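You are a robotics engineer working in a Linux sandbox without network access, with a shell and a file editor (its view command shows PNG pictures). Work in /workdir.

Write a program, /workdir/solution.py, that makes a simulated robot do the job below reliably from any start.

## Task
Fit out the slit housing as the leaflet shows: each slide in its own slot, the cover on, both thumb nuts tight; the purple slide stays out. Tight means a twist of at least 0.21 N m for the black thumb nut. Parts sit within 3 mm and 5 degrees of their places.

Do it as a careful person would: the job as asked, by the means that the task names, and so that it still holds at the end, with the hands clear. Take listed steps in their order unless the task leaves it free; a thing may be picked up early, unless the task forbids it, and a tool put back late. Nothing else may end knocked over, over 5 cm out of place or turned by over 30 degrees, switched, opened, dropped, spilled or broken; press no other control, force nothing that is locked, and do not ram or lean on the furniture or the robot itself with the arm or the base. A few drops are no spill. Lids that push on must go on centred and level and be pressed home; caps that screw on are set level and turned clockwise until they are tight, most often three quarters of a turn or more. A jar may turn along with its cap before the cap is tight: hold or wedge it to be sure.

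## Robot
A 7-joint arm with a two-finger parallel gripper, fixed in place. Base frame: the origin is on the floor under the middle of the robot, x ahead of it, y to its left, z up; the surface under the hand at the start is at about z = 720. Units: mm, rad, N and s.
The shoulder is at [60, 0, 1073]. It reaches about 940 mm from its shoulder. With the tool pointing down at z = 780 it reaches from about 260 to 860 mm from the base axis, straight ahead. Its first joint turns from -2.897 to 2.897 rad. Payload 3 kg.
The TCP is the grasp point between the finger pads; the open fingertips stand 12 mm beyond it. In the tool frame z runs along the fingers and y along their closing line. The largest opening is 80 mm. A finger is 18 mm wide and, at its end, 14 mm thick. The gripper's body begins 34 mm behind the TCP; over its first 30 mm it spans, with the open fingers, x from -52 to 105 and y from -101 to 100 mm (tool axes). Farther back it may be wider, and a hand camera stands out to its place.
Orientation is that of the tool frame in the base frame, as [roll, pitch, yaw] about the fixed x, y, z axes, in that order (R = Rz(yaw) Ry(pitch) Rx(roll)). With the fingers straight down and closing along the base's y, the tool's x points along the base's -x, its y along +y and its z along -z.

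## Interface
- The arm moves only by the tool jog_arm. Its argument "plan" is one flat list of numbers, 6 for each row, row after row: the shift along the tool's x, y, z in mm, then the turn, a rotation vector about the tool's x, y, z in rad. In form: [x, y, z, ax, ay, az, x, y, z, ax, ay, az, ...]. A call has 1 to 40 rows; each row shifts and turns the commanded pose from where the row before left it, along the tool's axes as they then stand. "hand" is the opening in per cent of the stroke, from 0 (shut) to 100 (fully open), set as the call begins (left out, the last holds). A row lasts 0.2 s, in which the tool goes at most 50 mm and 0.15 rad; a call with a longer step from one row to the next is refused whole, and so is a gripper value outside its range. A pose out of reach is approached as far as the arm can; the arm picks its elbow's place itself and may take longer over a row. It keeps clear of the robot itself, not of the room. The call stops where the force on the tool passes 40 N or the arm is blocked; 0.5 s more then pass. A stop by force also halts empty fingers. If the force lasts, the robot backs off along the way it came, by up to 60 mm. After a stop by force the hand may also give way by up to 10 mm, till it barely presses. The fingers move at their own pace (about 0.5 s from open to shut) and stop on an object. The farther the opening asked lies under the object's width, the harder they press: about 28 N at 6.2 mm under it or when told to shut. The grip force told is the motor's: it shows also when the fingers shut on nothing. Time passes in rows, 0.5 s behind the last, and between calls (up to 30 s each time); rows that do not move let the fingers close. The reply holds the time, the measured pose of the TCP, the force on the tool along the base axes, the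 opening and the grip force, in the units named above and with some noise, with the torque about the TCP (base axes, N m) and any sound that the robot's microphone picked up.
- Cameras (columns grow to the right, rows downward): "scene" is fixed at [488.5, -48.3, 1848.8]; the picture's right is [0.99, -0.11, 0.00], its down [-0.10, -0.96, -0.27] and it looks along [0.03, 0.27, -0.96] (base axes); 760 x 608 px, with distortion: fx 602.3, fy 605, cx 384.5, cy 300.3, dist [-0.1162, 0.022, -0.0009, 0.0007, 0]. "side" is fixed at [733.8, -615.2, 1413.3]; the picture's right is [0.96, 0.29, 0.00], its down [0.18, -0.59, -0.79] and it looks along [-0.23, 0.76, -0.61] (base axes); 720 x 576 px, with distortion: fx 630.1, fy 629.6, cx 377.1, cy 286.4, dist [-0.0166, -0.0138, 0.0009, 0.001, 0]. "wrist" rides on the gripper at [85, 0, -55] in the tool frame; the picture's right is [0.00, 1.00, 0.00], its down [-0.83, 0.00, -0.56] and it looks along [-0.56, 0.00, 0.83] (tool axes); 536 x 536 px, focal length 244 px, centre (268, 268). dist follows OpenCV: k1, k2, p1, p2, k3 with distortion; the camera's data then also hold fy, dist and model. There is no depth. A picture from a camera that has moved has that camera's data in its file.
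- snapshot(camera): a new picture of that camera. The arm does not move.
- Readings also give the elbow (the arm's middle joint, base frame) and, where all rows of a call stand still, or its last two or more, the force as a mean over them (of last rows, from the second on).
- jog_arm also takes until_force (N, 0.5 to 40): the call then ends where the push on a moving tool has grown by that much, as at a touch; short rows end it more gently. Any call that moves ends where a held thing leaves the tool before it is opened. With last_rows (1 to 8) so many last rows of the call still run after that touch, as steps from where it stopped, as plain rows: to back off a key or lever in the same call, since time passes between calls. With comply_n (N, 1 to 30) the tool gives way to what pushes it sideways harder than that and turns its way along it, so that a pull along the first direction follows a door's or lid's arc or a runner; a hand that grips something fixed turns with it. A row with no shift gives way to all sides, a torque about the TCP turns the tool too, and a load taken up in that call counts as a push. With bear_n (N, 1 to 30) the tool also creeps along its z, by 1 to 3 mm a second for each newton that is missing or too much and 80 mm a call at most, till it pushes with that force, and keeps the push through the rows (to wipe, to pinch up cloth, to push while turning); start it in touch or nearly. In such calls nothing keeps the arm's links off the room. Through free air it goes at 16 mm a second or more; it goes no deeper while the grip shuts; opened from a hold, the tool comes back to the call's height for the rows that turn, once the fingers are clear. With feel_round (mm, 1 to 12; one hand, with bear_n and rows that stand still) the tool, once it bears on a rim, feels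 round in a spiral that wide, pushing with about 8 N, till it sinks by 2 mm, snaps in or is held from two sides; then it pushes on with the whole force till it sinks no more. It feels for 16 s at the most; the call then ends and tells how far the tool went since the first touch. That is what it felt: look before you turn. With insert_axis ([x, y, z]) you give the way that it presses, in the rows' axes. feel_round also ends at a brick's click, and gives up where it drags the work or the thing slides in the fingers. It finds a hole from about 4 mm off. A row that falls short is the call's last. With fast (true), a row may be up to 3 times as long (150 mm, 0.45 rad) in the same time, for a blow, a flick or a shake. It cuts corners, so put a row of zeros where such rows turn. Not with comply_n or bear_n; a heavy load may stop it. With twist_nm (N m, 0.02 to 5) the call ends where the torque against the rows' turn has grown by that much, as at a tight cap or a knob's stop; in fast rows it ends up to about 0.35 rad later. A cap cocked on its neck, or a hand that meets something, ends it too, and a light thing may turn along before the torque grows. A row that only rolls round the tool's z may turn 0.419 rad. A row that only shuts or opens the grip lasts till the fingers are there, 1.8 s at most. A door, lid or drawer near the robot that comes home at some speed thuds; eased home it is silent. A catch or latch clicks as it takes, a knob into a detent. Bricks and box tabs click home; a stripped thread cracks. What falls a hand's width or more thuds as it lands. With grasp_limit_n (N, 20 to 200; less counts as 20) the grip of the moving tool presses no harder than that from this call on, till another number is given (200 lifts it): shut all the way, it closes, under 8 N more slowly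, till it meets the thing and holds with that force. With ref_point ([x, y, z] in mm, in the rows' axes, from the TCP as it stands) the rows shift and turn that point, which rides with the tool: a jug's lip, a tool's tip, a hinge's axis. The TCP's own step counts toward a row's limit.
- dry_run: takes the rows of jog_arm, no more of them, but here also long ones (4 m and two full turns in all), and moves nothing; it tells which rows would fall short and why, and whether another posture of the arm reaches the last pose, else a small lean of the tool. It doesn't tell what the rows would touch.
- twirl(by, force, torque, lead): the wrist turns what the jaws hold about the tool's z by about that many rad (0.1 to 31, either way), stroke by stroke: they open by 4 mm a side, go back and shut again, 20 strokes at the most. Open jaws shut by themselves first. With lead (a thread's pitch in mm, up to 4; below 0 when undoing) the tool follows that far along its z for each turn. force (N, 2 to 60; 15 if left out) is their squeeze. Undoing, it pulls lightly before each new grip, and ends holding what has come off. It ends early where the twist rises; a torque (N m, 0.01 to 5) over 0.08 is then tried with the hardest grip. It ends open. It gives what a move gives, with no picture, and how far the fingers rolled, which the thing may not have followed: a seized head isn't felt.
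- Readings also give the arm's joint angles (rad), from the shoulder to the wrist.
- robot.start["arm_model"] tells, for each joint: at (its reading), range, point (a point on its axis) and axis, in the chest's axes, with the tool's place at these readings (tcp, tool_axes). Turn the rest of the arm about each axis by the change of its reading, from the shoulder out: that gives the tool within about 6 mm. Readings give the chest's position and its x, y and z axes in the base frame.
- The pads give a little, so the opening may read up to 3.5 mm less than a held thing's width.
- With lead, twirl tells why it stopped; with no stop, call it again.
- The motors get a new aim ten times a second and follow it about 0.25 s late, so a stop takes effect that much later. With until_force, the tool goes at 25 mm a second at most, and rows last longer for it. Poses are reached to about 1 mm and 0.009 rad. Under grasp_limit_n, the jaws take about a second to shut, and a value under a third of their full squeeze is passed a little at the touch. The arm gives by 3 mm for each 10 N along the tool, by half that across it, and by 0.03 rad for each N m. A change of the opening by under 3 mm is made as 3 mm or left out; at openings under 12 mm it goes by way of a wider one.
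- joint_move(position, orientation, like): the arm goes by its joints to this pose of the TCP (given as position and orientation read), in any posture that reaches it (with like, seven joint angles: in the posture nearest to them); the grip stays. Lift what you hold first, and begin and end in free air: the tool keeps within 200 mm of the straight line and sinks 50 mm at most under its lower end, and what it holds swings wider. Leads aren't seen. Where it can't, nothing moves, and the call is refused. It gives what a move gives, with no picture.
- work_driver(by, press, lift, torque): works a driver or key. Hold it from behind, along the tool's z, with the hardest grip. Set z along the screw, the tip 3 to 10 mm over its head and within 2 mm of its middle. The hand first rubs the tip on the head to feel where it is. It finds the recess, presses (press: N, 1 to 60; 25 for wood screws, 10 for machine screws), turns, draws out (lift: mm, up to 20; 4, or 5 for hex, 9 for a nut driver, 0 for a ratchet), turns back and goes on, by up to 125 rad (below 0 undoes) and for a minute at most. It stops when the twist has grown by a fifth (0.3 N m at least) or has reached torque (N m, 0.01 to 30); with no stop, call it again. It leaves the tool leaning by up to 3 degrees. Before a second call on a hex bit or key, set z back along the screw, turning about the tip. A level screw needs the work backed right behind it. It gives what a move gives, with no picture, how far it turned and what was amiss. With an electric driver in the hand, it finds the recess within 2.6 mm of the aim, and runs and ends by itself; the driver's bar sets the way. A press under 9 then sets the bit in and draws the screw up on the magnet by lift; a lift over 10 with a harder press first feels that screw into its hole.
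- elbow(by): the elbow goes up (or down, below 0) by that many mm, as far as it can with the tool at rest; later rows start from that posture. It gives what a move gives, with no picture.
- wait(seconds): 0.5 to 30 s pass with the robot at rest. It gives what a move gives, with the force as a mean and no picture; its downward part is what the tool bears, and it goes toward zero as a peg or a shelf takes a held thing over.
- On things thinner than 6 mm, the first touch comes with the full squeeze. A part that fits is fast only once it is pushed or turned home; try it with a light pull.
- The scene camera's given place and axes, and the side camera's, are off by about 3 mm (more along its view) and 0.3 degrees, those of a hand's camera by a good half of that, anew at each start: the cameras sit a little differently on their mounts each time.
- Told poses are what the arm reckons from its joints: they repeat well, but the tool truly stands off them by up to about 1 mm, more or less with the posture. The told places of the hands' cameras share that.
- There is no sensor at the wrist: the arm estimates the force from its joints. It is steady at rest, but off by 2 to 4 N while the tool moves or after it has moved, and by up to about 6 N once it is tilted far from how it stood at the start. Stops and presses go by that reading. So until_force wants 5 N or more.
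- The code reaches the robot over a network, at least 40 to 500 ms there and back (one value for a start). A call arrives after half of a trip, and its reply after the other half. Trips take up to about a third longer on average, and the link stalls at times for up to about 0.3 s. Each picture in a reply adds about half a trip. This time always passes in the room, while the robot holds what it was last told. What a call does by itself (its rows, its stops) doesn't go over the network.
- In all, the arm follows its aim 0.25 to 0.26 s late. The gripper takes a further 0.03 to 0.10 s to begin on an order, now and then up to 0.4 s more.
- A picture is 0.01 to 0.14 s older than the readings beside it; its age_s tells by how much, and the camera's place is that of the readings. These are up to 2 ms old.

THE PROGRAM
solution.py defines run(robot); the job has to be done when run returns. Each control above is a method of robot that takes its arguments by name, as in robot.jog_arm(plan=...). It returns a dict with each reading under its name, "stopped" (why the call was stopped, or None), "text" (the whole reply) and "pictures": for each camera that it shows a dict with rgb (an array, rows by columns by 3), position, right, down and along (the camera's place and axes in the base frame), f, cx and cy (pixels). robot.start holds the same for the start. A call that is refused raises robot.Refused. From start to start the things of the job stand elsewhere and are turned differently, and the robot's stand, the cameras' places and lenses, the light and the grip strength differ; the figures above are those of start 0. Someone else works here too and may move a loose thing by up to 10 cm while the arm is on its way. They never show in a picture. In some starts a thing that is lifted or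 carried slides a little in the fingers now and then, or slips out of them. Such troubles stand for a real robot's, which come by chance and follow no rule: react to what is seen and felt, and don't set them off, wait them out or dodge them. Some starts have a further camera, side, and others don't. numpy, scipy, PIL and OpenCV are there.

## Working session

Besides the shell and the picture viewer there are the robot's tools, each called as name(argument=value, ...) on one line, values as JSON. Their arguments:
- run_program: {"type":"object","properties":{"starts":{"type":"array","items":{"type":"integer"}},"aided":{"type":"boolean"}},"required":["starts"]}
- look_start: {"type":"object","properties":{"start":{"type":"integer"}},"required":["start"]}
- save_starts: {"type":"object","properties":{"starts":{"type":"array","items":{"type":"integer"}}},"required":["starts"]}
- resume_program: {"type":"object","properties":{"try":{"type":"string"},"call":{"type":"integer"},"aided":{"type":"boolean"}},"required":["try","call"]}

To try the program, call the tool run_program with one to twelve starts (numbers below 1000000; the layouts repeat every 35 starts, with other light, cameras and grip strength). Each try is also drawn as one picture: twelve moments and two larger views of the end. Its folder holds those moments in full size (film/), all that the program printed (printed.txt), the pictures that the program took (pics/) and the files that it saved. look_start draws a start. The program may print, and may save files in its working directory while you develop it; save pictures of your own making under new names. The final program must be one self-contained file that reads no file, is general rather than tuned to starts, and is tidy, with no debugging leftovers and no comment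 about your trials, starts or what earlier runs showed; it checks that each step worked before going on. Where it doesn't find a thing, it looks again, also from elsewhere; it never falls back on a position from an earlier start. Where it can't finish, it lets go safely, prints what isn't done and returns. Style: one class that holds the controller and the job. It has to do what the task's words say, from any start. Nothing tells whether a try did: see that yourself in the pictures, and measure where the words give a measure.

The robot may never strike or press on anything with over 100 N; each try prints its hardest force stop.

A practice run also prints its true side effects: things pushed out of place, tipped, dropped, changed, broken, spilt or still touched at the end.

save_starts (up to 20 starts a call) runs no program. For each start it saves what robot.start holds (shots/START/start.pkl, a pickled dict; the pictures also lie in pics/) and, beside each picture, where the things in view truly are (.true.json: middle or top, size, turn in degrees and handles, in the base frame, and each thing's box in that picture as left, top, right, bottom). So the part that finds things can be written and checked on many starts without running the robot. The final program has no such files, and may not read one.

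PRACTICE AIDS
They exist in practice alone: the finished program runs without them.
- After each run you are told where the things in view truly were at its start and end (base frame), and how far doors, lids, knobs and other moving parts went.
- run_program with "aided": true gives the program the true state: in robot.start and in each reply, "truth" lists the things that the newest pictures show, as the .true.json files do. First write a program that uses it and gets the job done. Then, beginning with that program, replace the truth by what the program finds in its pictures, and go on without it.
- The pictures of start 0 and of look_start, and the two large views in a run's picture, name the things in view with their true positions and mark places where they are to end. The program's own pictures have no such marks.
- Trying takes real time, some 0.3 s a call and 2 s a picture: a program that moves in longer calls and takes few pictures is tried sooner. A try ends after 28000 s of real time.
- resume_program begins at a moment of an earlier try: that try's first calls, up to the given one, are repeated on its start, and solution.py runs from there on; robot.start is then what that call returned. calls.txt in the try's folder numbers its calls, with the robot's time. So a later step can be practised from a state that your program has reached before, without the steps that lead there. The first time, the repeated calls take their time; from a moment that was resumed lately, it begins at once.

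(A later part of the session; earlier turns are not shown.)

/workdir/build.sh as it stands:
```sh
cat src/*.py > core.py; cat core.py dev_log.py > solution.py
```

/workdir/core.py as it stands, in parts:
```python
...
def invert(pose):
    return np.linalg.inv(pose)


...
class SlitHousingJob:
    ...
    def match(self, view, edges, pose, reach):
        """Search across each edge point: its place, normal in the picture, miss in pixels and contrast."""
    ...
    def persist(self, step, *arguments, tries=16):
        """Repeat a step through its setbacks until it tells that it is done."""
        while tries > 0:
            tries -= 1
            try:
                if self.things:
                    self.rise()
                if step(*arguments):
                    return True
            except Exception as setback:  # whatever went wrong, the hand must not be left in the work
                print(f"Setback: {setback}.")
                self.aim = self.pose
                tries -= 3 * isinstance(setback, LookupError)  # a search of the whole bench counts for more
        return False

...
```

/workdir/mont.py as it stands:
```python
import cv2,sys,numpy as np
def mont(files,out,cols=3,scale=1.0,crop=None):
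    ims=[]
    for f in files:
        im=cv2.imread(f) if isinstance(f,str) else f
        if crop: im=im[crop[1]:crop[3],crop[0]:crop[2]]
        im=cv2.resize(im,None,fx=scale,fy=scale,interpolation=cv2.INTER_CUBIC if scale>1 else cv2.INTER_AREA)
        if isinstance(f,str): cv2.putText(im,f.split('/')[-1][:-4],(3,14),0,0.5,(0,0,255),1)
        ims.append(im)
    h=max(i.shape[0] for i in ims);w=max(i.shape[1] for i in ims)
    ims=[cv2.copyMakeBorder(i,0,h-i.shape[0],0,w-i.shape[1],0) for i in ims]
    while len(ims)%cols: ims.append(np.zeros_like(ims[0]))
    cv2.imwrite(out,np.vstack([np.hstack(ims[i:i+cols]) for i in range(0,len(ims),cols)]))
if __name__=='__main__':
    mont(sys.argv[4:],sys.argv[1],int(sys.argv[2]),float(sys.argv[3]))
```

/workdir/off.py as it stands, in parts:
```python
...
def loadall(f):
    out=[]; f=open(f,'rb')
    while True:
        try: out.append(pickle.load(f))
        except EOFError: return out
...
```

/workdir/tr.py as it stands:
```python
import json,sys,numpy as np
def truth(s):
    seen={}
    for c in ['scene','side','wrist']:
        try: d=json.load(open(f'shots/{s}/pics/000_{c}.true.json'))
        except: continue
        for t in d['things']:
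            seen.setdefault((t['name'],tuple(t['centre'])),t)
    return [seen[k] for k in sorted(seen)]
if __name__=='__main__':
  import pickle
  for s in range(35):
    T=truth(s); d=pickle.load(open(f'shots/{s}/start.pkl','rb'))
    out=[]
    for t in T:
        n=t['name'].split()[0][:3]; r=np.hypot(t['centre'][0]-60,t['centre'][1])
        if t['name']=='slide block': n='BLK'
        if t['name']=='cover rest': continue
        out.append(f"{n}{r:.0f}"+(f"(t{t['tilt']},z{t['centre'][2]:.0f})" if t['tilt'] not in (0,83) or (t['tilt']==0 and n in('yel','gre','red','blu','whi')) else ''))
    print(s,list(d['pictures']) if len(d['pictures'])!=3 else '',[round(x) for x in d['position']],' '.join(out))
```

```bash
cd /workdir; sed -n 78,141p src/10_models.py; cat src/40_plan.py
```

```text
                        + [p for x in STUDS for p in hole_edges(x, 4.7, 3)], shift(0, 0, 3)),
        coloured=(0, 0, 3), rests=[np.eye(4)], spins=[0], entry=25, caught=13, fall=9, lean=50, nudges=AROUND, lane=0,
        handles=[(box(x - 9, x + 9, -27, 27, 0, 6), 1, abs(x) / 50) for x in (0, -30, 30, -60, 60)]
        + [(box(x - 9, x + 9, y - 8, y + 8, 0, 6), 2, 1.5 + abs(x) / 50) for x in (0, -45, 45) for y in (-19, 19)]),
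    "rest": model(REST, [p for bar in REST for p in box_edges(bar, 6, lambda p, top=2 * bar[2, 3]: p[2] == top)]),
    "block": model([WOOD], box_edges(WOOD, 8, lambda p: p[2] == 32)
                   + [p for x in np.arange(-80, 81, 32) for p in opening_edges(x, 2.1, 20.65, 32, (1.25, 1.25), 8)]),
    "housing": model([BODY, box(-165, 165, -50, 50, 0, 6), box(-158, 158, -18, 18, 10, 46),
                      box(145, 172, -13, 13, 14, 42)]
                     + [box(x - 4, x + 4, -4, 4, TOP, STUD_TOP) for x in STUDS]
                     + [box(x - 5, x + 5, y - 5, y + 5, 6, 11) for x in (-155, 155) for y in (-40, 40)],
                     box_edges(BODY, 6, lambda p: p[2] == TOP)
                     + [p for x in SLOTS for p in opening_edges(x, 2.1, 20.65, TOP, (1.25, 1.25), 8)]
                     + [p for x in POCKETS for p in opening_edges(x, 11.6, 20.65, TOP, (1.25, 1.25))]),
    "leaflet": model([box(-211, 211, -1, 301, -6, 1, BOARD), box(-211, 211, 0, 195, 0, 4),
                      box(-150, 150, 120, 195, 0, 200)],
                     [p for u0, v0, u1, v1 in PRINT
                      for p in edge(*place(BOARD, [(u0, v0, 0), (u1, v1, 0)]), BOARD[:3, 2], step=14)]),
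    "bench": model([box(-800, 800, -200, 900, -60, 0)]),
    "unknown": model([box(-700, 700, -170, 900, -40, 80), box(-260, 290, 0, 320, -100, 0, shift(0, 45, -6) @ BOARD)]),
}

# Shares of red, green and blue, their tolerance, and the least and most brightness against the bench.
COLOURS = {
    "red": (0.62, 0.19, 0.19, 0.12, 0.45, 3), "green": (0.20, 0.50, 0.30, 0.10, 0.45, 3),
    "blue": (0.16, 0.27, 0.57, 0.12, 0.45, 3), "purple": (0.32, 0.23, 0.45, 0.08, 0.45, 3),
    "yellow": (0.49, 0.40, 0.11, 0.10, 1.15, 3), "white": (0.325, 0.33, 0.345, 0.05, 1.35, 3),
    "brass": (0.48, 0.38, 0.14, 0.12, 0.3, 3), "black": (0.32, 0.32, 0.36, 0.15, 0, 0.3),
}
SLIDES = ("red", "green", "blue", "yellow", "white")
CASSETTES, NUTS = ("first cassette", "second cassette"), ("first nut", "second nut")
PARTS = {"red": ("slide", "red"), "green": ("slide", "green"), "blue": ("slide", "blue"), "purple": ("slide", "purple"),
         "first nut": ("nut", "black"), "second nut": ("nut", "black"), "yellow": ("slide", "yellow"),
         "first cassette": ("cassette", "brass"), "second cassette": ("cassette", "brass"), "white": ("slide", "white")}
BENCH_AREA = (-540, 570, -165, 290)  # in the housing's frame: x from, x to, y from, y to

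# How far a fit may shift and turn a thing.
ON_TOP = (10, 10, 0.01, 1e-4, 1e-4, 0.2)
FREE = (8, 8, 8, 0.2, 0.2, 0.2)
AS_TAKEN = (0.45, 0.25, 0.45, 0.006, 0.004, 0.006)
ASKEW = (0.5, 0.5, 0.5, 0.02, 0.02, 0.02)
SLID = (1.5, 0.25, 1.5, 0.006, 0.004, 0.006)
SLIPPED = (0.8, 0.25, 0.8, 0.006, 0.05, 0.006)

# Searches for a part that has moved in the fingers: how far, in which steps, by how many degrees, and the fit's slack.
SLIPS = (3, 1, 0, SLID), (24, 2, 0, SLID), (2, 1, 60, SLIPPED), (24, 2, 48, SLIPPED)

SLANTS = [slant for slant in itertools.product(range(-36, 37, 12), range(-24, 25, 8)) if any(slant)]
CLUTTER = box(-900, 900, -900, 900, 0, 45)  # the hand stays over this on its ways, whatever is known to lie there
LIFT = 72.0  # this far over a grip, the fingers are clear of all that stands on the bench
CARRY = 90.0  # a part comes to the housing with its foot at this height
SAG = 12.0  # room under a held part, in case it slides in the fingers
GRIP_FORCE = 32.0  # with this grip the pads slip on a nut at about 0.4 N m
LIGHT_GRIP = 20.0
NUT_GRIP, NUT_OPENING = shift(0, 0, 25) @ DOWN, 42.0  # the tool over a nut's seat, to turn it
TWIST = 0.27  # asked of a nut, which is tight from 0.21 N m on
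STROKE = 1.1  # of the wrist on a tight nut
PITCH = 1.25  # of the studs' thread

# The camera's places for a survey, looking straight down: x, y, height and half turns, in the housing's frame.
SURVEY = [(-390, 120, 270, 0), (-330, -20, 290, 0), (-190, 30, 300, 0), (-50, 10, 290, 0), (100, 10, 290, 0),
          (330, 10, 300, 1), (190, 10, 300, 1), (50, 10, 290, 1), (-100, 10, 290, 1)]
SECOND_SURVEY = [(-230, -70, 260, 1), (-400, 10, 260, 1), (-450, 170, 260, 0), (-340, 190, 280, 0), (-260, 70, 280, 0),
                 (-110, -60, 250, 0), (20, 40, 280, 0), (150, -60, 250, 0), (290, -50, 260, 1), (410, 70, 260, 1)]

    # ------------------------------------------------------------ planning

    def grips(self, name, pose, slants=((0, 0),)):
        """The ways to turn the hand to a part that has this pose, the likeliest first.

        At a slant (a skew about the upright and a roll, in degrees) the jaws pinch its corners or square it up.
        """
        kind, found = self.things[name].kind, []
        part, pitches = MODELS[kind], np.arange(0, 360, 5 if len(slants) == 1 else 10) * DEG
        turns = np.array([turn(pitch * Y) @ turn(flip * Z) for pitch in pitches for flip in (0, np.pi)])
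        for spin, (handle, axis, cost), (skew, roll) in itertools.product(
            part.spins, part.handles, np.array(slants) * DEG):
            order = [(axis + 2) % 3, axis, (axis + 1) % 3]
            face = shift(*handle[:3, 3])
            face[:3, :3] = handle[:3, order]
            square = pose @ turn(spin * DEG * Z)
            centre, along = shift(*(square @ face)[:3, 3]), np.cross((square @ face)[:3, 1], Z)
            if norm(along) < 0.5:
                continue
            at = centre @ turn(skew * Z) @ turn(roll * along / norm(along)) @ invert(centre) @ square
            tools = face @ turns
            for tool in tools[self.in_reach(at @ tools) & ((at @ tools)[:, 2, 2] < -np.cos(56 * DEG))]:
                lean = lean_of(at @ tool)
                poor_sight = (max(0, 55 - abs(place(tool, CAMERA)[2])) / 40 if kind == "cover"
                              else 0.9 * end_on(invert(tool)))
                guess = cost + 0.25 * lean + 0.3 * lean ** 2 + poor_sight + 2 * abs(skew) + 3 * abs(roll)
                found.append(SimpleNamespace(
                    lying=square, at=at, face=face, half=handle[3, order], tool=tool, cost=None,
                    slant=abs(skew) + abs(roll), guess=guess + self.failures(at @ tool)))
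        return sorted(found, key=lambda grip: grip.guess)

    def failures(self, tool):
        """A cost that grows with each time that the hand was at about this pose in vain."""
        return 0.4 * sum(np.less(apart(tool, other), (30, 0.4)).all() for other in self.failed_grips) ** 2

    def settle(self, name, grip, leave_out=()):
        """Find where the pads sit best on the handle, how wide to open, the arm's posture, and what the grip costs."""
        grip.cost = np.inf
        thing, tool = self.things[name], grip.at @ grip.tool
        closing = tool[:3, 1]
        along = np.cross(closing, Z) / norm(np.cross(closing, Z))
        offsets = np.array([a * along + b * np.cross(along, closing)
                            for a in steps(12, 2) for b in np.arange(-8, 24, 0.75)])
        pads = (PAD @ tool[:3, :3].T + offsets[:, None]) @ (grip.at @ grip.face)[:3, :3]
        touch = np.clip((grip.half - abs(pads)) / 2 + 0.5, 0, 1)[..., ::2].prod(-1)
        enough = 4 * touch.sum(1) > 30
        offsets, touch, area = offsets[enough], touch[enough], 4 * touch[enough].sum(1)
        solids = self.obstacles([name, *leave_out])
        own = carry(grip.at, thing.shape + ([UNDER_LID] if thing.kind == "cover" and grip.half[1] > 20 else []))
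        body = box_gaps(carry([tool], HAND), np.concatenate([solids, own]), offsets)[0]
        if body.max() < 2:
            return
        options, shallow = [], (touch @ PAD[:, 2] / touch.sum(1)).clip(0) * (thing.kind in ("cover", "nut"))
        jaws = carry([tool], self.fingers(2 * grip.half[1] + 3))
        shut = box_gaps(jaws, np.concatenate([solids, own]), offsets)[0]
        near_shoulder = (box_gaps(jaws, own, offsets - 3 * Z)[0] < 0) * (thing.kind == "cassette")
        lying = carry(grip.lying, thing.shape)
        grazing = bool(grip.slant) * sum(box_gaps(carry([raised(tool, 4)], [pad]), lying, offsets)[0] > 0
                                         for pad in self.fingers(2 * grip.half[1] - 4)[::3])
        for play, extra in ((7, 0), (4.5, 0.15), (2.5, 0.5)):
            opening = 2 * (grip.half[1] + play + 9 * grip.slant)
            tips, itself = [box_gaps(carry([tool], self.fingers(opening)), boxes, offsets)[0]
                            for boxes in (solids, lying)]
            cost = (extra + 40 / area + 0.02 * shallow + 1.5 * grazing + 0.01 * abs(offsets @ along)
                    + 0.3 * near_shoulder + 0.5 * np.exp(0.7 - tips) + 0.8 * np.exp((2 - body) / 3))
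            cost[(np.min([tips, shut, itself], 0) < 0.7) | (body < 2) | (opening > 79)] = np.inf
            options.append((cost.min(), opening, cost.argmin()))
        cost, grip.opening, best = min(options)
        if cost == np.inf:
            return
        tool, grip.pinch = shift(*offsets[best]) @ tool, np.average(PAD, 0, touch[best])
        rises = np.arange(3, LIFT, 4)[:, None] * Z
        loose = self.obstacles([name, "housing", "block", "leaflet", *leave_out])
        if (box_gaps(carry([tool], HAND + self.fingers(grip.opening)), solids, rises).min() < 0.7
                or box_gaps(carry([grip.lying], thing.shape), loose, rises[1:]).min() < -2.5):
            return
        grip.tool = invert(grip.at) @ tool
        grip.joints, strain = self.posture([raised(tool, LIFT), raised(tool, LIFT / 2), tool], [name])
        grip.cost = grip.guess + cost + strain

    def way_up(self):
        """Poses by which to lift the held part, drawing it in from the bench's edge as low as there is room."""
        x, y, _ = place(invert(self.bench), self.pose[:3, 3])
        wanted = self.bench[:3, :2] @ (np.clip(x, -400, 420) - x,
                                       max(0.1, MODELS[self.things[self.held].kind].lane - y))
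        ins, ups = np.arange(0, norm(wanted), 8)[:, None] * wanted / norm(wanted), np.arange(12, LIFT + 40, 10)
        offsets = ins[:, None] + ups[:, None] * Z
        solids = carry([self.pose], HAND + self.fingers(self.width) + self.load())
        solids = np.concatenate([solids, carry([raised(self.pose, -SAG)], self.load())], 1)
        gaps = box_gaps(solids, self.obstacles(["bench"]), offsets.reshape(-1, 3)).reshape(len(ins), -1)
        way, last, level = [], self.aim, 0
        for offset, column in zip(ins[1:], gaps[1:]):
            pose, height = shift(*offset) @ self.aim, max(level, ups[column < 7].max(initial=2) + 10)
            ends = [raised(pose, height), raised(pose, max(height, LIFT))]
            if height > ups[-1] or self.posture(ends, seed=self.joints)[0] is None:
                break
            if height > level:
                way += [raised(last, level)] * bool(level) + [raised(last, height)]
            last, level = pose, height
        return way + [raised(last, level)] * bool(level) + [raised(last, LIFT)] * bool(level < LIFT)

    def placing(self, name, in_hand, opening, target, seat, lenient=False):
        """How the hand can leave a part at the target: the height at which it lets go, the posture and the cost."""
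        part, tool = MODELS[self.things[name].kind], target @ invert(in_hand)
        if lean_of(tool) > ((part.lean if seat else 56) + 10 * lenient) * DEG:
            return None
        if not seat and self.gaps([target], part.shape, [name, "bench"])[0] < 6:
            return None
        heights, solids = np.arange(0, LIFT, 1.0), self.obstacles([name])
        body, tips = [box_gaps(carry([tool], boxes), solids, heights[:, None] * Z)[0]
                      for boxes in (HAND, self.fingers(opening))]
        for margin in (5, 2.5, 0):
            height = heights[(body < margin) | (tips < 0.5 + seat)].max(initial=-1) + 1
            if height <= (part.fall if seat else 2) + 4 * lenient:
                break
        else:
            return None
        key = tuple(np.round(raised(tool, height)[:3] * (30, 30, 30, 0.3)).flat)
        if key not in self.postures:
            self.postures[key] = self.posture(
                [raised(tool, LIFT), raised(tool, LIFT / 2), raised(tool, height)], [name])
        joints, strain = self.postures[key]
        if joints is None:
            return None
        return SimpleNamespace(target=target, height=height, joints=joints,
                               cost=strain + 0.015 * height + 0.2 * lean_of(tool) + 0.2 * (5 - margin))

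    def best_placing(self, name, in_hand, opening, targets, seat, lenient=False):
        found = [self.placing(name, in_hand, opening, target, seat, lenient) for target in targets]
        return min(filter(None, found), key=lambda placing: placing.cost, default=None)

    def plan(self, name, grips, targets=None, seat=True, leave_out=(), enough=6, most=np.inf):
        """The best of the grips with which the part can be taken and, if there are targets, be left at one."""
        limit = (MODELS[self.things[name].kind].lean if seat else 56) * DEG
        best, count = None, 0
        for grip in grips:
            if count >= enough or grip.guess + 0.4 > most:
                break
            if targets is not None and min(lean_of(target @ grip.tool) for target in targets) > limit:
                continue
            if grip.cost is None:
                self.settle(name, grip, leave_out)
            cost = grip.cost
            if cost < np.inf and targets is not None:
                placing = self.best_placing(name, invert(grip.tool), grip.opening, targets, seat)
                cost += placing.cost if placing else np.inf
            count += cost < np.inf
            if cost < most:
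                best, most = grip, cost
        return best, most if best else np.inf

    def pushing(self, name, way, length):
        """The best set of the shut fingers behind a part, to push it this far in this direction."""
        thing, fingers, solids = self.things[name], self.fingers(0), self.obstacles([name])
        own, outline = carry(thing.pose, thing.shape), place(thing.pose, corners(thing.shape))
        runs, best = np.arange(-np.ptp(outline @ way) / 2 - 44, length + 20, 4)[:, None] * way, None
        leans = [0 * Z] + [angle * DEG * axis for angle in (12, 22, 34, 46) for axis in ring(16)]
        for lean, yaw in itertools.product(leans, range(0, 360, 15)):
            tool = (flat(*outline.mean(0), 0) @ turn(lean) @ turn((yaw_of(self.bench) + yaw * DEG) * Z)
                    @ DOWN @ shift(0, 0, -TIP))
            tool = raised(tool, self.bench[2, 3] - place(tool, corners(fingers))[:, 2].min())
            if not self.in_reach(tool[None])[0] or box_gaps(carry([tool], HAND), solids, [-20 * way]).min() < -20:
                continue
            for side, height in itertools.product((0, 9, -9, 18, -18), (1.2, 5, 12)):
                guess, offsets = norm(lean) + (height + abs(side)) / 30, runs + side * np.cross(way, Z) + height * Z
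                if best and best.cost < guess + 0.4:
                    continue
                tips, body = [box_gaps(carry([tool], boxes), own, offsets)[0] for boxes in (fingers, HAND)]
                first, touch = (tips < 4).argmax() - 1, (tips < 0).argmax()
                path, start = offsets[first:touch + int(length / 4)], shift(*offsets[first]) @ tool
                if first < 0 or tips.min() > -2 or body[touch] < 2:
                    continue
                path = np.vstack([path[0] + np.arange(4, LIFT, 8)[:, None] * Z, path[-1] + 30 * Z, path])
                tips, body = [box_gaps(carry([tool], boxes), solids, path).min() for boxes in (fingers, HAND)]
                if tips > 1 and body > 4:
                    joints, strain = self.posture([raised(start, LIFT), start, shift(*path[-1]) @ tool], [name])
                    cost = guess + strain + 2 / body + self.failures(start)
                    if cost < (best.cost if best else np.inf):
                        best = SimpleNamespace(at=start, tool=np.eye(4), opening=0, joints=joints, cost=cost, way=way,
                                               length=(path[-1] - offsets[first]) @ way)
        return best

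    def push_for(self, name, most):
        """A push that brings a part to where it is easier to take, if both together cost no more than this."""
        thing, found = self.things[name], []
        solids, own = self.obstacles([name, "bench"]), carry([thing.pose], thing.shape)
        x, y, _ = place(invert(self.bench), self.middle(name))
        for direction in ring(12):
            way = self.bench[:3, :3] @ direction
            for length in (40, 80, 140, 200):
                gaps = box_gaps(own, solids, np.arange(0, length + 8, 4)[:, None] * way)[0]
                if (gaps.min() < min(2, gaps[0] - 1.5) or y + length * direction[1] < min(y - 1, -40)
                        or abs(x + length * direction[0]) > max(abs(x) + 1, 420)):
                    break
                grips = self.grips(name, shift(*length * way) @ thing.pose)
                found.append((length / 200 + self.plan(name, grips, enough=2, most=min(most, 3))[1], way, length))
                if found[-1][0] < 1.3:
                    break
        best = None
        for onward, way, length in sorted(found, key=lambda item: item[0])[:8]:
            push = onward + 0.3 < most and self.pushing(name, way, length)
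            if push and onward + push.cost < most:
                best, most = push, onward + push.cost
        return best

    def seats(self, name):
        """The poses in which a part is in its place."""
        count = 8 if self.things[name].kind == "nut" else 2
        return [self.things["housing"].pose @ flat(*self.places[name], 2 * np.pi * i / count) for i in range(count)]

    def bare(self, points):
        """Whether the survey saw plain bench at these points."""
        seen = np.zeros(points.shape[:-1], bool)
        for view in self.views:
            pixels = self.project(view, points)
            colour = self.sample(view.rgb, pixels)
            seen |= (self.inside(view, pixels) & (abs(colour - 1).max(-1) < 0.17) & (np.ptp(colour, axis=-1) < 0.08)
                     & ~hidden(self.eye(view)[:3, 3], points.reshape(-1, 3), view.hand).reshape(seen.shape))
        return seen

    def exposure(self, points):
        """A cost of places from which a dropped part could go over the bench's edge."""
        x, y, _ = place(invert(self.bench), points).T
        return 8 * sum(np.exp(-room / 50) for room in (x - BENCH_AREA[0], BENCH_AREA[1] - x, y - BENCH_AREA[2]))

    def free_spots(self, name):
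        """Open places on the bench within easy reach, the best first."""
        points = self.grid(BENCH_AREA, 15, [0]).reshape(-1, 3)
        room = point_gaps(points + 8 * Z, self.obstacles([name, "bench"])).min(1)
        inner, outer = [points[:, None] + radius * np.array(ring(8)) for radius in (36, 80)]
        known = point_gaps(outer, self.obstacles(["bench"])).min(-1) < 15
        reach = norm(points[:, :2] - self.pivots[0, :2])
        brink = (1 + MODELS[self.things[name].kind].outline) * self.exposure(points)
        cost = (brink + abs(reach - 540) / 150 + 60 / np.clip(room, 1, 120)
                + norm(points - self.things[name].pose[:3, 3]) / 600
                + 0.7 * (~self.bare(outer) & ~known).sum(1) + 100 * ((room < 48) | ~self.bare(inner).all(1)))
        spots = []
        while len(spots) < 10 and cost.min() < 100:
            spots.append(points[cost.argmin()])
            cost[norm(points - spots[-1]) < 55] = np.inf
        return spots

    def layovers(self, name):
        """Sets of like poses in which a part could be laid down to be taken anew."""
        part = MODELS[self.things[name].kind]
        spots = self.free_spots(name)
        for rest, spot in itertools.product(part.rests[:2], spots):
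            spins = np.arange(0, 360, 30 if part.outline else 180) * DEG
            for yaw in [0] if part.outline and rest[2, 2] > 0.9 else np.arange(0, 180 if rest[2, 2] > 0.9 else 360, 30):
                pose = flat(*spot, yaw_of(self.bench) + yaw * DEG) @ shift(*-place(rest, 25 * Z)[:2]) @ rest
                yield [pose @ turn(spin * Z) for spin in spins]

    def layover(self, name, can_reach):
        """The best layover that `can_reach` prices, and from which the part can go on to its seat."""
        found, spare = [], None
        choices = ((*can_reach(targets), targets) for targets in self.layovers(name))
        for choice, cost, targets in itertools.islice((item for item in choices if item[0] is not None), 40):
            if spare is None and abs(targets[0][2, 2] - self.things[name].pose[2, 2]) > 0.5:
                spare = choice, targets
            grip, onward = self.plan(name, self.grips(name, targets[0]), self.seats(name), enough=2)
            if grip is not None:
                onward += self.exposure(place(targets[0], 30 * Z))
                found.append((cost + onward, choice, targets))
                if onward < 2.2 or len(found) == 8:
                    break
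        return min(found, key=lambda item: item[0])[1:] if found else spare
```

```bash
cd /workdir; ls runs/076_start150 runs/076_start148; head -c 1500 runs/076_start150/calls.txt; echo; grep -n -i "left\|thud\|slip" runs/076_start150/calls.txt | cut -c1-300 | head; grep -n -i "left\|thud\|slip" runs/076_start148/calls.txt | cut -c1-300 | head; cat mkresume.py; cat dev_log.py | head -120
```

```text
runs/076_start148:
calls.txt
film
film.png
pics
printed.txt
solution.py

runs/076_start150:
calls.txt
film
film.png
pics
printed.txt
solution.py
1 0.1 s snapshot
2 3.4 s joint_move
3 4.6 s joint_move
4 6.6 s joint_move
5 6.7 s snapshot
6 8.5 s joint_move
7 9.3 s joint_move
8 9.4 s snapshot
9 10.5 s joint_move
10 11.5 s joint_move
11 11.6 s snapshot
12 12.6 s joint_move
13 13.6 s joint_move
14 13.6 s snapshot
15 14.8 s joint_move
16 15.8 s joint_move
17 15.9 s snapshot
18 17.4 s joint_move
19 18.8 s joint_move
20 20.2 s joint_move
21 21.5 s joint_move
22 23.1 s joint_move
23 23.2 s snapshot
24 24.3 s joint_move
25 25.2 s joint_move
26 25.3 s snapshot
27 26.3 s joint_move
28 27.3 s joint_move
29 27.4 s snapshot
30 28.5 s joint_move
31 29.6 s joint_move
32 29.7 s snapshot
33 50.4 s joint_move
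34 51.8 s joint_move
35 51.8 s snapshot
36 58.0 s jog_arm
37 59.4 s joint_move
38 60.9 s joint_move
39 62.3 s joint_move
40 63.8 s joint_move
41 65.2 s joint_move
42 65.3 s snapshot
43 66.2 s jog_arm
44 69.2 s jog_arm
45 70.0 s jog_arm
46 72.2 s jog_arm
47 74.0 s jog_arm
48 75.4 s jog_arm
49 76.8 s jog_arm
50 78.9 s jog_arm
51 82.5 s jog_arm
52 83.9 s jog_arm
53 83.9 s snapshot
54 85.5 s joint_move
55 86.8 s joint_move
56 88.1 s joint_move
57 89.5 s joint_move
58 89.5 s snapshot
59 91.8 s jog_arm
60 92.6 s jog_arm
61 93.4 s jog_arm
62 94.1 s jog_arm
63 101.3 s jog_arm
64 101.4 s snapshot
65 103.7 s jog_arm
66 105.8 s jog_arm
67 106.7 s joint_move
68 107.6 s joint_move
69 109.2 s jog_arm
70 109.2 s snapshot
71 110.3 s joint_move
72 111.1 s joint_move
73 111.3 s snapshot
74 114.0 s jog_arm
75 115.5 s joint_move
76 117.0 s joint_move
7
# mkresume.py RUN CALL [extra.py]: solution.py that goes on from the snapshot at this call
from off import *
import sys,base64,os
S=loadall(rundir(sys.argv[1])+'/states.pkl'); s=[s for s in S if s['call']<=int(sys.argv[2])][-1]; print('resume at',s['call'],s['tag'])
os.system('sh build.sh')
open('solution.py','a').write(f'''
def resumed(robot):
    import base64
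    st = pickle.loads(base64.b64decode({base64.b64encode(pickle.dumps(s['state']))!r}))
    j = object.__new__(_J); j.__dict__.update(st); j.robot = Counted(robot); j.views = []; j.postures = {{}}; _job.append(j)
    j.note(j.robot.wait(seconds=0.5))
    _J.bare = lambda j, p: (lambda q: (q[...,0]>-500)&(q[...,0]<540)&(q[...,1]>-135)&(q[...,1]<255))(place(invert(j.bench), p))
    return j
def run(robot):
    j = resumed(robot)
    for name in [n for n in j.places if n not in j.done]:
        if not j.persist(j.install, name, tries=8): break
        j.done.append(name)
    say('END', len(j.done))
'''+(open(sys.argv[3]).read() if len(sys.argv)>3 else ''))


# ---- development logging ----
import pickle, time, copy, traceback, inspect
np.set_printoptions(precision=1, suppress=True, linewidth=200)
_f = open('dev.txt', 'w'); _S = []; _J = SlitHousingJob; _calls = [0]; _fits = []
def say(*a):
    print(f'[{_calls[0]}]', *a, file=_f, flush=True)
def short(n): return n[0] + n.split()[-1][:3] if ' ' in n else n[:4]
def inH(j, P):
    Q = invert(j.bench) @ P
    return f"({Q[0,3]:.1f},{Q[1,3]:.1f},{Q[2,3]:.1f})"
def delta(D):
    r = rotvec(D) / DEG
    return f"({D[0,3]:.1f},{D[1,3]:.1f},{D[2,3]:.1f}|{r[0]:.1f},{r[1]:.1f},{r[2]:.1f})"
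class Counted:
    def __init__(s, r): s._r = r
    def __getattr__(s, k):
        v = getattr(s._r, k)
        if k in ('start', 'Refused'): return v
        def call(**kw):
            _calls[0] += 1
            try: r = v(**kw)
            except s._r.Refused as e: say('REFUSED', k, e); raise
            if k == 'twirl': say('  twirl', round(kw['by'], 1), r['fingers rolled'], r['strokes'], r['position'][2], r['width'], r['stopped'])
            elif r.get('stopped'): say('  stop', inspect.stack()[2].function, inspect.stack()[3].function, r['stopped'].replace('stopped in row', 'r').replace('the force on the tool changed by as much as was asked', 'touch').split(';')[0][:60], r['position'][2], r['wrist_torque'][2])
            truthful(r)
            snd = [l for l in r.get('text', '').split('\n') if 'sound' in l or 'heard' in l or 'leant' in l]
            if snd: say('  SOUND', snd)
            return r
        return call
_job = []; _true = {}
def true_pose(j, r, name, guess):
    c = [t for t in r.get('truth') or [] if name.split()[-1] in t['name'] and 'rest' not in t['name']]
    if not c: return None
    t = min(c, key=lambda t: norm(guess[:3, 3] - t['centre']))
    P = [shift(*t['centre']) @ turn((t['yaw'] + a) * DEG * Z) @ turn(t['tilt'] * DEG * Y) @ turn(b * Z) @ shift(0, 0, -t['size'][2] / 2) for a in (0, 180) for b in (0, np.pi)]
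    return min(P, key=lambda p: apart(p, guess)[1])
def truthful(r):
    j = _job[0] if _job else None
    if j and 'truth' in r: _true['r'] = r
def foot_error(j):
    P = true_pose(j, _true.get('r', {}), j.held, j.pose @ j.in_hand)
    return '' if P is None else 'ERR ' + delta(invert(P) @ j.pose @ j.in_hand)
def wrap(name, after):
    old = getattr(_J, name)
    def new(j, *a, **k):
        pre = SimpleNamespace(in_hand=j.in_hand, t=time.process_time(), nfit=len(_fits), things={n: t.pose for n, t in j.things.items()})
        r = old(j, *a, **k); after(j, pre, r, *a, **k); return r
    setattr(_J, name, new)
def state(j):
    return copy.deepcopy({k: v for k, v in j.__dict__.items() if k not in ('robot', 'views', 'postures', 'reply')})
def on_snap(j, pre, v):
    _S.append(dict(call=_calls[0], tag='/'.join(f.function for f in inspect.stack()[2:8] if f.function != 'new'), state=state(j), truth=_true.get('r', {}).get('truth')))
    v.call = _calls[0]
    with open('states.pkl', 'ab') as f: pickle.dump(_S[-1], f)
def scores(pre): return f"{_fits[pre.nfit]:.2f}/{max(_fits[pre.nfit:]):.2f}" if len(_fits) > pre.nfit else '-'
wrap('snap', on_snap)
wrap('fit', lambda j, pre, r, *a, **k: _fits.append(r[1]))
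wrap('find_part', lambda j, pre, r, n, *a: say(' find', short(n), f'{r[1]:.2f}', '' if r[0] is None else inH(j, r[0]) + f' t{np.degrees(np.arccos(r[0][2,2].clip(-1,1))):.0f}'))
wrap('find_level', lambda j, pre, r, n, *a: say(' find', n, f'{r[1]:.2f}', inH(j, r[0]), f'{yaw_of(invert(j.bench) @ r[0]) / DEG:.0f}'))
wrap('find_tilted', lambda j, pre, r, n, *a: say(' tilted', n, f'{r[1]:.2f}', inH(j, r[0])))
wrap('find_leaflet', lambda j, pre, r, *a: say(' leaflet', f'{r[1]:.2f}', inH(j, r[0]), f'{yaw_of(invert(j.bench) @ r[0]) / DEG:.0f}'))
wrap('find_housing', lambda j, pre, r, *a: say(' housing', f'{r[1]:.2f}', delta(j.mount)))
wrap('printed_order', lambda j, pre, r, *a: say(' order', r))
wrap('confirm', lambda j, pre, r, n: say(' confirm', short(n), scores(pre), f'moved {r:.1f}', (j.things[n].pose - pre.things[n])[:3, 3]))
wrap('check_grip', lambda j, pre, r, v: say('  grip', scores(pre), delta(j.in_hand @ invert(pre.in_hand)), foot_error(j)))
wrap('housing_error', lambda j, pre, r, v: say('  housing', scores(pre), delta(invert(j.bench) @ r @ j.bench)))
wrap('caught', lambda j, pre, r, n, t: say('  caught', r, delta(invert(t) @ j.pose @ j.in_hand)))
wrap('height_over_seat', lambda j, pre, r, n, v: say(' SITS', short(n), f'{_fits[pre.nfit+1]:.2f}/{max(_fits[pre.nfit+1:]):.2f}', None if r is None else round(r, 1)))
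wrap('tighten', lambda j, pre, r, *a: say('  tight', r))
wrap('lift', lambda j, pre, r: say('  lifted', j.reply['gripper_force'], j.width))
wrap('resists', lambda j, pre, r, *a: say('  resists', r, j.reply['wrist_torque'][2]))
wrap('shut_in', lambda j, pre, r: say('shut in', r, f'{time.process_time() - pre.t:.0f}s'))
wrap('blocker', lambda j, pre, r, *a: say(' BLOCKER', a[0], r))
wrap('layover', lambda j, pre, r, n, *a: say(' layover', short(n), r and inH(j, r[1][0]), f'{time.process_time() - pre.t:.0f}s'))
wrap('lay_down', lambda j, pre, r, *a: say(' laid down', {short(n): (inH(j, t.pose), t.sure) for n, t in j.things.items() if n in pre.things and norm(t.pose - pre.things[n]).max() > 0}))
wrap('press', lambda j, pre, r, n: say(' PRESSED', n))
wrap('look_round', lambda j, pre, r, s: say(' looked round', inH(j, shift(*s))))
_pick, _insert, _persist = _J.pick, _J.insert, _J.persist
def pick(j, n, g):
    T = g.at @ g.tool
    say('PICK', short(n), inH(j, T), f'w{2*g.half[1]:.0f} o{g.opening:.0f} lean{lean_of(T)/DEG:.0f} cost{g.cost:.1f}', f'slant{g.slant/DEG:.0f}'); return _pick(j, n, g)
def insert(j, n, p):
    T = p.target @ invert(j.in_hand)
    say('INSERT', short(n), f'lean{lean_of(T)/DEG:.0f} cam{T[2,0]:+.1f} h{p.height:.0f} cost{p.cost:.1f}'); return _insert(j, n, p)
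def persist(j, step, *a, **k):
    def logged(*a):
        with open('marks.pkl', 'ab') as f: pickle.dump(dict(call=_calls[0], step=step.__name__, args=a, state=state(j)), f)
        try: return step(*a)
        except (KeyError, IndexError) as e: say("SETBACK BUG", repr(e)); say(traceback.format_exc()); raise
        except (RuntimeError, LookupError, j.robot.Refused) as e: say('SETBACK', e); raise
        except Exception as e: say('SETBACK BUG', repr(e)); say(traceback.format_exc()); raise
    return _persist(j, logged, *a, **k)
_J.pick, _J.insert, _J.persist = pick, insert, persist
def run(robot):
    j = _J(Counted(robot)); _job.append(j)
    try: j.work()
    except Exception: say(traceback.format_exc()); raise
    finally: say('END', len(j.done), f'cpu {time.process_time():.0f}s clock {j.reply["clock"]:.0f}s')
wrap('sinks', lambda j, pre, r: say('  sinks', r, j.reply.get('the tool went since the first touch'), j.reply['ft_force']))
wrap('shove', lambda j, pre, r, n, p: say('SHOVED', short(n), inH(j, p.at), p.way @ j.bench[:3, :2], f'{p.length:.0f} lean{lean_of(p.at)/DEG:.0f}'))
```

```bash
cd /workdir; cat off.py; cat s.py; ls runs/076_start150/pics | wc -l; ls runs/076_start150/pics | tail -100 | head -30 | tr '\n' ' '; awk '$2>690 && $2<800' runs/076_start150/calls.txt | tr '\n' ';'
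```

```text
import pickle,glob,json,numpy as np,cv2,importlib
from core import *
from mont import mont
from tr import truth
np.set_printoptions(precision=2,suppress=True,linewidth=170)
class Fake:
    def __init__(s,n): s.start=pickle.load(open(f'shots/{n}/start.pkl','rb'))
def job(run):
    n=int(run.split('start')[1]); d=pickle.load(open(f'runs/{run}/log.pkl','rb'))
    j=SlitHousingJob(Fake(n%35)); j.bench=d['H']; V=[]
    for e in d['log']:
        j.pose=e['pose']; j.width=e['width']; v=j.view_of(e['pic'],True); v.tag=e['tag']; V.append(v)
    return j,V,truth(n%35)
def tpose(t):
    R=turn(t['yaw']*DEG*Z)@turn(t['tilt']*DEG*Y); return shift(*t['centre'])@R@shift(0,0,-t['size'][2]/2)
def overlay(j,v,items,centre=None,r=40,k=6,screens=None):
    if centre is None: x0=y0=0; im=v.image
    else:
        u=j.project(v,np.array([centre]))[0]; x0,y0=int(u[0])-r,int(u[1])-r
        im=cv2.copyMakeBorder(v.image,600,600,600,600,0)[y0+600:y0+600+2*r,x0+600:x0+600+2*r]
    im=cv2.resize(np.clip(im,0,255).astype(np.uint8)[...,::-1],None,fx=k,fy=k,interpolation=cv2.INTER_CUBIC)
    for kind,pose in items:
        if not len(MODELS[kind].edges): continue
        e=j.seen_edges(v,kind,pose,np.zeros((0,4,4)))
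        for u in j.project(v,place(pose,e[:,0])): cv2.circle(im,(int((u[0]-x0+.5)*k),int((u[1]-y0+.5)*k)),1 if k>2 else 0,(255,0,255),-1)
    return im
def relog(run):
    n=int(run.split('start')[1]); d=pickle.load(open(f'runs/{run}/log.pkl','rb'))
    j=SlitHousingJob(Fake(n%35)); j.bench=d['H']; V=[]
    for e in d['log']:
        j.pose=e['pose']; j.width=e['width']; j.mount=e['mount']; v=j.view_of(e['pic'],True); v.tag=e['tag']; v.truth=e['truth']; V.append(v)
    return j,V
def ortho(j,v,F,xr,yr,res,grid=5,gain=1):
    xs=np.arange(xr[0],xr[1],res); ys=np.arange(yr[1],yr[0],-res)
    P=place(F,np.stack([*np.meshgrid(xs,ys),np.zeros((len(ys),len(xs)))],-1))
    im=np.clip(j.sample(v.image,j.project(v,P))*gain,0,255).astype(np.uint8)[...,::-1].copy()
    if grid:
        for x in np.arange(np.ceil(xr[0]/grid)*grid,xr[1],grid):
            u=int(round((x-xr[0])/res)); im[::6,min(u,im.shape[1]-1)]=(0,255,255); cv2.putText(im,'%g'%x,(u,10),0,.35,(0,255,255))
        for y in np.arange(np.ceil(yr[0]/grid)*grid,yr[1],grid):
            u=int(round((yr[1]-y)/res)); im[min(u,im.shape[0]-1),::6]=(0,255,255); cv2.putText(im,'%g'%y,(0,u),0,.35,(0,255,255))
    return im
def known(r):
    run=sorted(glob.glob(f'runs/009_start{r}')+glob.glob(f'runs/01[5-6]_start{r}'))[-1][5:]
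    j,V,T=job(run); j.things,j.bench,j.mount=pickle.load(open(f'v/things{r}.pkl','rb'))
    for v in V: j.balance(v)
    return j,V,T
def loadall(f):
    out=[]; f=open(f,'rb')
    while True:
        try: out.append(pickle.load(f))
        except EOFError: return out
def rundir(r):
    return sorted(glob.glob(f'runs/{r}' if '_' in str(r) else f'runs/*_start{r}'))[-1]
def picture(d,k):
    f=sorted(glob.glob(d+'/pics/*_wrist.png'),key=lambda f:int(f.split('/')[-1].split('_')[0]))[1:][k]; p=json.load(open(f[:-3]+'json')); p['rgb']=cv2.imread(f)[...,::-1].copy(); return p
def restore(r,call=None,marks=False,views=0):
    """job in the state of the last snapshot (or mark) at or before this call; and that view"""
    d=rundir(r); n=int(d.split('start')[1]); j=SlitHousingJob(Fake(n%35)); S=loadall(d+'/states.pkl')
    def view(k):
        j.__dict__.update(pickle.loads(pickle.dumps(S[k]['state']))); v=j.view_of(picture(d,k),True); v.tag=S[k]['tag']; v.call=S[k]['call']; return v
    V=[view(k) for k in range(len(S)) if 'survey' in S[k]['tag']] if marks else []
    ks=[k for k in range(len(S)) if call is None or S[k]['call']<=call]
    W=[view(k) for k in ks[-max(1,views):]]
    if marks: j.__dict__.update([m for m in loadall(d+'/marks.pkl') if call is None or m['call']<=call][-1]['state'])
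    j.views=V
    for v in V: j.balance(v)
    return j,(W if views else W[-1])
def world(n):
    """job whose things stand at the true places of layout n (the housing from the scene picture)"""
    import os
    j=SlitHousingJob(Fake(n)); T=truth(n); f=f'v/bench{n}.pkl'
    if not os.path.exists(f):
        v=j.view_of(j.robot.start['pictures']['scene'],False); j.bench=j.spot_housing(v)[0]
        H=j.hunt('housing',j.bench@spread(steps(15,3),steps(15,3),yaws=steps(3,1)*DEG),[v],ON_TOP,tries=6)[0]
        b=[t for t in T if t['name']=='slide block']
        if b:
            B=tpose(b[0]); B=B@turn(np.pi*Z*(B[:3,0]@H[:3,0]<0)); H=B@shift((invert(B)@H)[0,3],0,0); H[2,3]=720
        pickle.dump(H,open(f,'wb'))
    j.bench=H=pickle.load(open(f,'rb')); j.put('bench','bench',H); j.put('housing','housing',H)
    j.put('leaflet','leaflet',H@shift(30,97,0)); j.put('block','block',H@shift(-305,0,0))
    for t in T:
        w=t['name'].split(); P=tpose(t)
        if t['name']=='leaflet':
            L=flat(*t['centre'][:2],720,t['yaw']*DEG); j.put('leaflet','leaflet',L@shift(0,-97,0))
        elif t['name']=='slide block': j.put('block','block',P)
        elif t['name']=='slotted cover': j.put('cover','cover',P); j.put('rest','rest',raised(P,-14))
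        elif w[-1] in('nut','cassette'): j.put(('second ' if 'first '+w[-1] in j.things else 'first ')+w[-1],w[-1],P)
        elif w[-1]=='slide': j.put(w[0],'slide',P)
    j.places={"first cassette": (POCKETS[0], 0, 16), "second cassette": (POCKETS[1], 0, 16),
              **{name: (x, 0, 16) for name, x in zip(('yellow','green','red','blue','white'), SLOTS)}, "cover": (0, 0, TOP),
              "first nut": (STUDS[0], 0, TOP + 6), "second nut": (STUDS[1], 0, TOP + 6)}
    j.bare=lambda p:(lambda q:(q[...,0]>-500)&(q[...,0]<540)&(q[...,1]>-135)&(q[...,1]<255))(place(invert(H),p))
    return j
# compact summary of runs
import sys,glob,re
for a in sys.argv[1:]:
  for d in sorted(glob.glob(f'runs/{a}*'),key=lambda d:(d[:8],int(d.split('start')[1]))):
    L=open(d+'/dev.txt').read().split('\n'); o=[]; tries=0; seen=False
    for l in L:
        m=re.match(r'\[(\d+)\]\s+(.*)',l)
        if not m:
            if 'Error' in l: o.append(l)
            continue
        c,t=m.groups(); w=t.split()
        if w[0]=='order': seen=True
        if w[0]=='leaflet' and abs(float(w[2].split(',')[1])-97)>4: o.append('leaflet'+w[2]+w[3])
        if w[0]=='find' and (float(w[2])<.46): o.append(f'find:{w[1]}={w[2]}@{c}')
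        if w[0]=='PICK': o.append(f'{w[1]}:{w[3]}'+('' if w[5]=='lean0' else 'L'+w[5][4:])+('' if w[-1]=='slant0' or 'slant' not in t else 'S'+w[-1][5:]))
        if w[0]=='INSERT': tries=0; o.append('>'+('' if w[2]=='lean0' else 'e' if w[3] in('cam+0.8','cam+0.7') else 'f'))
        if w[0]=='caught' and w[1]=='False': o.append('x')
        if w[0]=='SITS' and not (w[1][1:]=='nut' and w[3]!='None' and 5.5<float(w[3])<8.5) and (w[3]=='None' or abs(float(w[3]))>1.3 or float(w[2][-4:])<.55): o.append(f'SITS{w[2]},{w[3]}@{c}')
        if w[0]=='sinks' and w[1]=='False': o.append('nosink')
        if w[0]=='laid': o.append('v' if 'True' in t else 'v?')
        if w[0] in('SETBACK','SHOVED','BLOCKER','PRESSED','REFUSED','SOUND'): o.append(f'[{c} {t.replace("SETBACK ","").replace("the ","")[:48]}]')
        if w[0]=='shut' and w[2]!='[]': o.append(t)
        if w[0]=='layover' and int(w[-1][:-1])>20: o.append('slow'+w[-1])
        if w[0]=='twirl': o.append('t%.0f'%float(w[2])+('' if w[6]=='None' else 's' if 'rose' in t else '['+' '.join(w[6:12])+']'))
        if w[0]=='resists': o.append('R' if w[1]=='True' else 'r')
        if w[0]=='tight' and w[1]=='False': o.append('LOOSE')
        if w[0]=='END': o.append(t)
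    t=' '.join(o).replace(' >','>').replace(' x','x').replace(' v','v').replace(' slipped out of fingers',' SLIP').replace("SOUND ['heard: ",'').replace("']",''); print(d[5:],t if len(t)<900 else t[:800]+' ... '+t[-60:])
350
695_wrist.json 695_wrist.png 698_wrist.json 698_wrist.png 701_wrist.json 701_wrist.png 704_wrist.json 704_wrist.png 710_wrist.json 710_wrist.png 713_wrist.json 713_wrist.png 716_wrist.json 716_wrist.png 720_wrist.json 720_wrist.png 723_wrist.json 723_wrist.png 726_wrist.json 726_wrist.png 731_wrist.json 731_wrist.png 734_wrist.json 734_wrist.png 737_wrist.json 737_wrist.png 740_wrist.json 740_wrist.png 743_wrist.json 743_wrist.png 443 690.4 s jog_arm;444 691.4 s jog_arm;445 692.1 s jog_arm;446 692.9 s jog_arm;447 693.7 s jog_arm;448 696.9 s jog_arm;449 698.2 s jog_arm;450 698.3 s snapshot;451 699.2 s jog_arm;452 700.1 s jog_arm;453 700.9 s jog_arm;454 701.7 s jog_arm;455 702.4 s jog_arm;456 707.0 s jog_arm;457 707.1 s snapshot;458 708.5 s jog_arm;459 710.8 s jog_arm;460 712.1 s joint_move;461 713.5 s joint_move;462 714.8 s joint_move;463 716.1 s joint_move;464 717.5 s jog_arm;465 717.6 s snapshot;466 719.4 s joint_move;467 720.4 s joint_move;468 720.5 s snapshot;469 724.3 s jog_arm;470 725.6 s joint_move;471 727.0 s joint_move;472 727.0 s snapshot;473 727.9 s jog_arm;474 730.9 s jog_arm;475 731.6 s jog_arm;476 732.4 s jog_arm;477 733.2 s jog_arm;478 735.4 s jog_arm;479 736.9 s jog_arm;480 738.4 s jog_arm;481 739.3 s jog_arm;482 740.7 s jog_arm;483 741.6 s jog_arm;484 743.1 s jog_arm;485 745.0 s jog_arm;486 746.4 s joint_move;487 747.7 s joint_move;488 749.0 s joint_move;489 750.6 s jog_arm;490 750.6 s snapshot;491 752.1 s joint_move;492 753.5 s joint_move;493 753.5 s snapshot;494 755.0 s joint_move;495 756.3 s joint_move;496 756.3 s snapshot;497 759.3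 s joint_move;498 760.7 s joint_move;499 760.8 s snapshot;500 762.9 s joint_move;501 764.1 s joint_move;502 764.2 s snapshot;503 765.3 s joint_move;504 766.3 s joint_move;505 766.3 s snapshot;506 767.4 s joint_move;507 768.4 s joint_move;508 768.5 s snapshot;509 769.6 s joint_move;510 770.6 s joint_move;511 770.7 s snapshot;512 772.2 s joint_move;513 773.6 s joint_move;514 775.0 s joint_move;515 776.4 s joint_move;516 777.8 s joint_move;517 777.8 s snapshot;518 779.7 s joint_move;519 780.6 s joint_move;520 780.7 s snapshot;521 781.7 s joint_move;522 782.7 s joint_move;523 782.8 s snapshot;524 784.6 s joint_move;525 786.4 s joint_move;526 786.4 s snapshot;527 789.1 s joint_move;528 790.1 s joint_move;529 790.1 s snapshot;530 792.3 s joint_move;531 793.6 s joint_move;532 793.7 s snapshot;533 795.3 s joint_move;534 796.8 s joint_move;535 798.3 s joint_move;536 799.8 s joint_move;537 799.8 s snapshot;
```

```bash
cd /workdir; grep -h "slipped out" runs/*/printed.txt | sed 's/Setback: //' | sort | uniq -c | sort -rn | head -20; ls -d runs/* | wc -l; grep -l "nut slipped" runs/*/printed.txt
```

```text
     25 the blue slipped out of the fingers.
     18 the red slipped out of the fingers.
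     18 the green slipped out of the fingers.
     14 the yellow slipped out of the fingers.
     12 the cover slipped out of the fingers.
     10 the first nut slipped out of the fingers.
     10 the first cassette slipped out of the fingers.
      8 the white slipped out of the fingers.
      8 the second nut slipped out of the fingers.
      8 the second cassette slipped out of the fingers.
241
runs/026_start11/printed.txt
runs/026_start3/printed.txt
runs/026_start4/printed.txt
runs/037_start45/printed.txt
runs/040_start40/printed.txt
runs/040_start55/printed.txt
runs/040_start56/printed.txt
runs/041_start59/printed.txt
runs/057_start76/printed.txt
runs/061_start95/printed.txt
runs/061_start96/printed.txt
runs/075_start129/printed.txt
runs/076_start150/printed.txt
```

```bash
cd /workdir; export OMP_NUM_THREADS=1 OPENBLAS_NUM_THREADS=1; cat > t52.py <<'E'
from off import *
import re,os
for d in sorted(glob.glob('runs/0[3-7]*')):
    if not os.path.exists(d+'/dev.txt') or not os.path.exists(d+'/marks.pkl'): continue
    L=open(d+'/dev.txt').read().split('\n'); M=None
    for i,l in enumerate(L):
        m=re.match(r'\[(\d+)\] SETBACK the (.*) slipped',l)
        if not m or 'nut' not in l: continue
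        c,n=int(m[1]),m[2]; M=M or loadall(d+'/marks.pkl')
        mk=[k for k in M if k['call']>=c]
        if not mk: continue
        st=mk[0]['state']; p=(invert(st['bench'])@st['things'][n].pose)[:3,3]
        pk=[x for x in L[:i] if 'PICK' in x][-1]
        f=[x for x in L[i:] if ' find ' in x and 'nut' in x and float(x.split()[3])>.5][:1]
        print(d[5:],n,'pick',pk.split()[3],'calls',c-int(pk[1:].split(']')[0]),'slip',p.round(),'found',f and ' '.join(f[0].split()[3:]))
E
python3 t52.py
```

```text
037_start45 second nut pick (-50.6,-67.4,18.5) calls 19 slip [-50.  18.  82.] found 0.60 (-50.7,50.3,-1.9) t20
040_start40 second nut pick (49.6,-76.1,20.8) calls 12 slip [ 49. -76.  22.] found 0.81 (49.1,-76.1,0.0) t0
040_start55 second nut pick (230.3,18.1,18.5) calls 15 slip [206.  14.  77.] found 0.69 (196.4,27.9,26.0) t180
040_start56 second nut pick (253.7,-90.5,19.2) calls 17 slip [213.   8.  90.] found 0.75 (316.8,38.0,10.5) t89
041_start59 second nut pick (173.5,-56.8,20.7) calls 13 slip [173. -38.  62.] found 0.81 (405.7,-104.4,9.8) t60
057_start76 first nut pick (-17.2,-64.3,19.3) calls 15 slip [-18. -59.  33.] found 0.77 (-18.6,-103.4,13.5) t90
057_start76 first nut pick (-2.2,-113.6,25.3) calls 15 slip [-18. -64.  35.] found 0.79 (-15.8,-67.8,13.5) t90
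057_start76 first nut pick (1.4,-76.5,26.8) calls 15 slip [-17. -68.  26.] found 0.81 (-16.0,-66.8,13.5) t90
057_start76 first nut pick (1.3,-75.5,26.1) calls 24 slip [-16. -27.  96.] found []
061_start95 first nut pick (-65.8,-77.3,20.7) calls 14 slip [-66. -70.  33.] found 0.76 (-45.3,-71.6,13.5) t90
061_start96 first nut pick (-70.9,63.2,19.3) calls 12 slip [-71.  60.  36.] found 0.74 (-68.8,61.4,0.0) t0
075_start129 first nut pick (35.3,-70.9,19.2) calls 12 slip [ 36. -72.  29.] found 0.76 (35.5,-70.1,-0.0) t0
```

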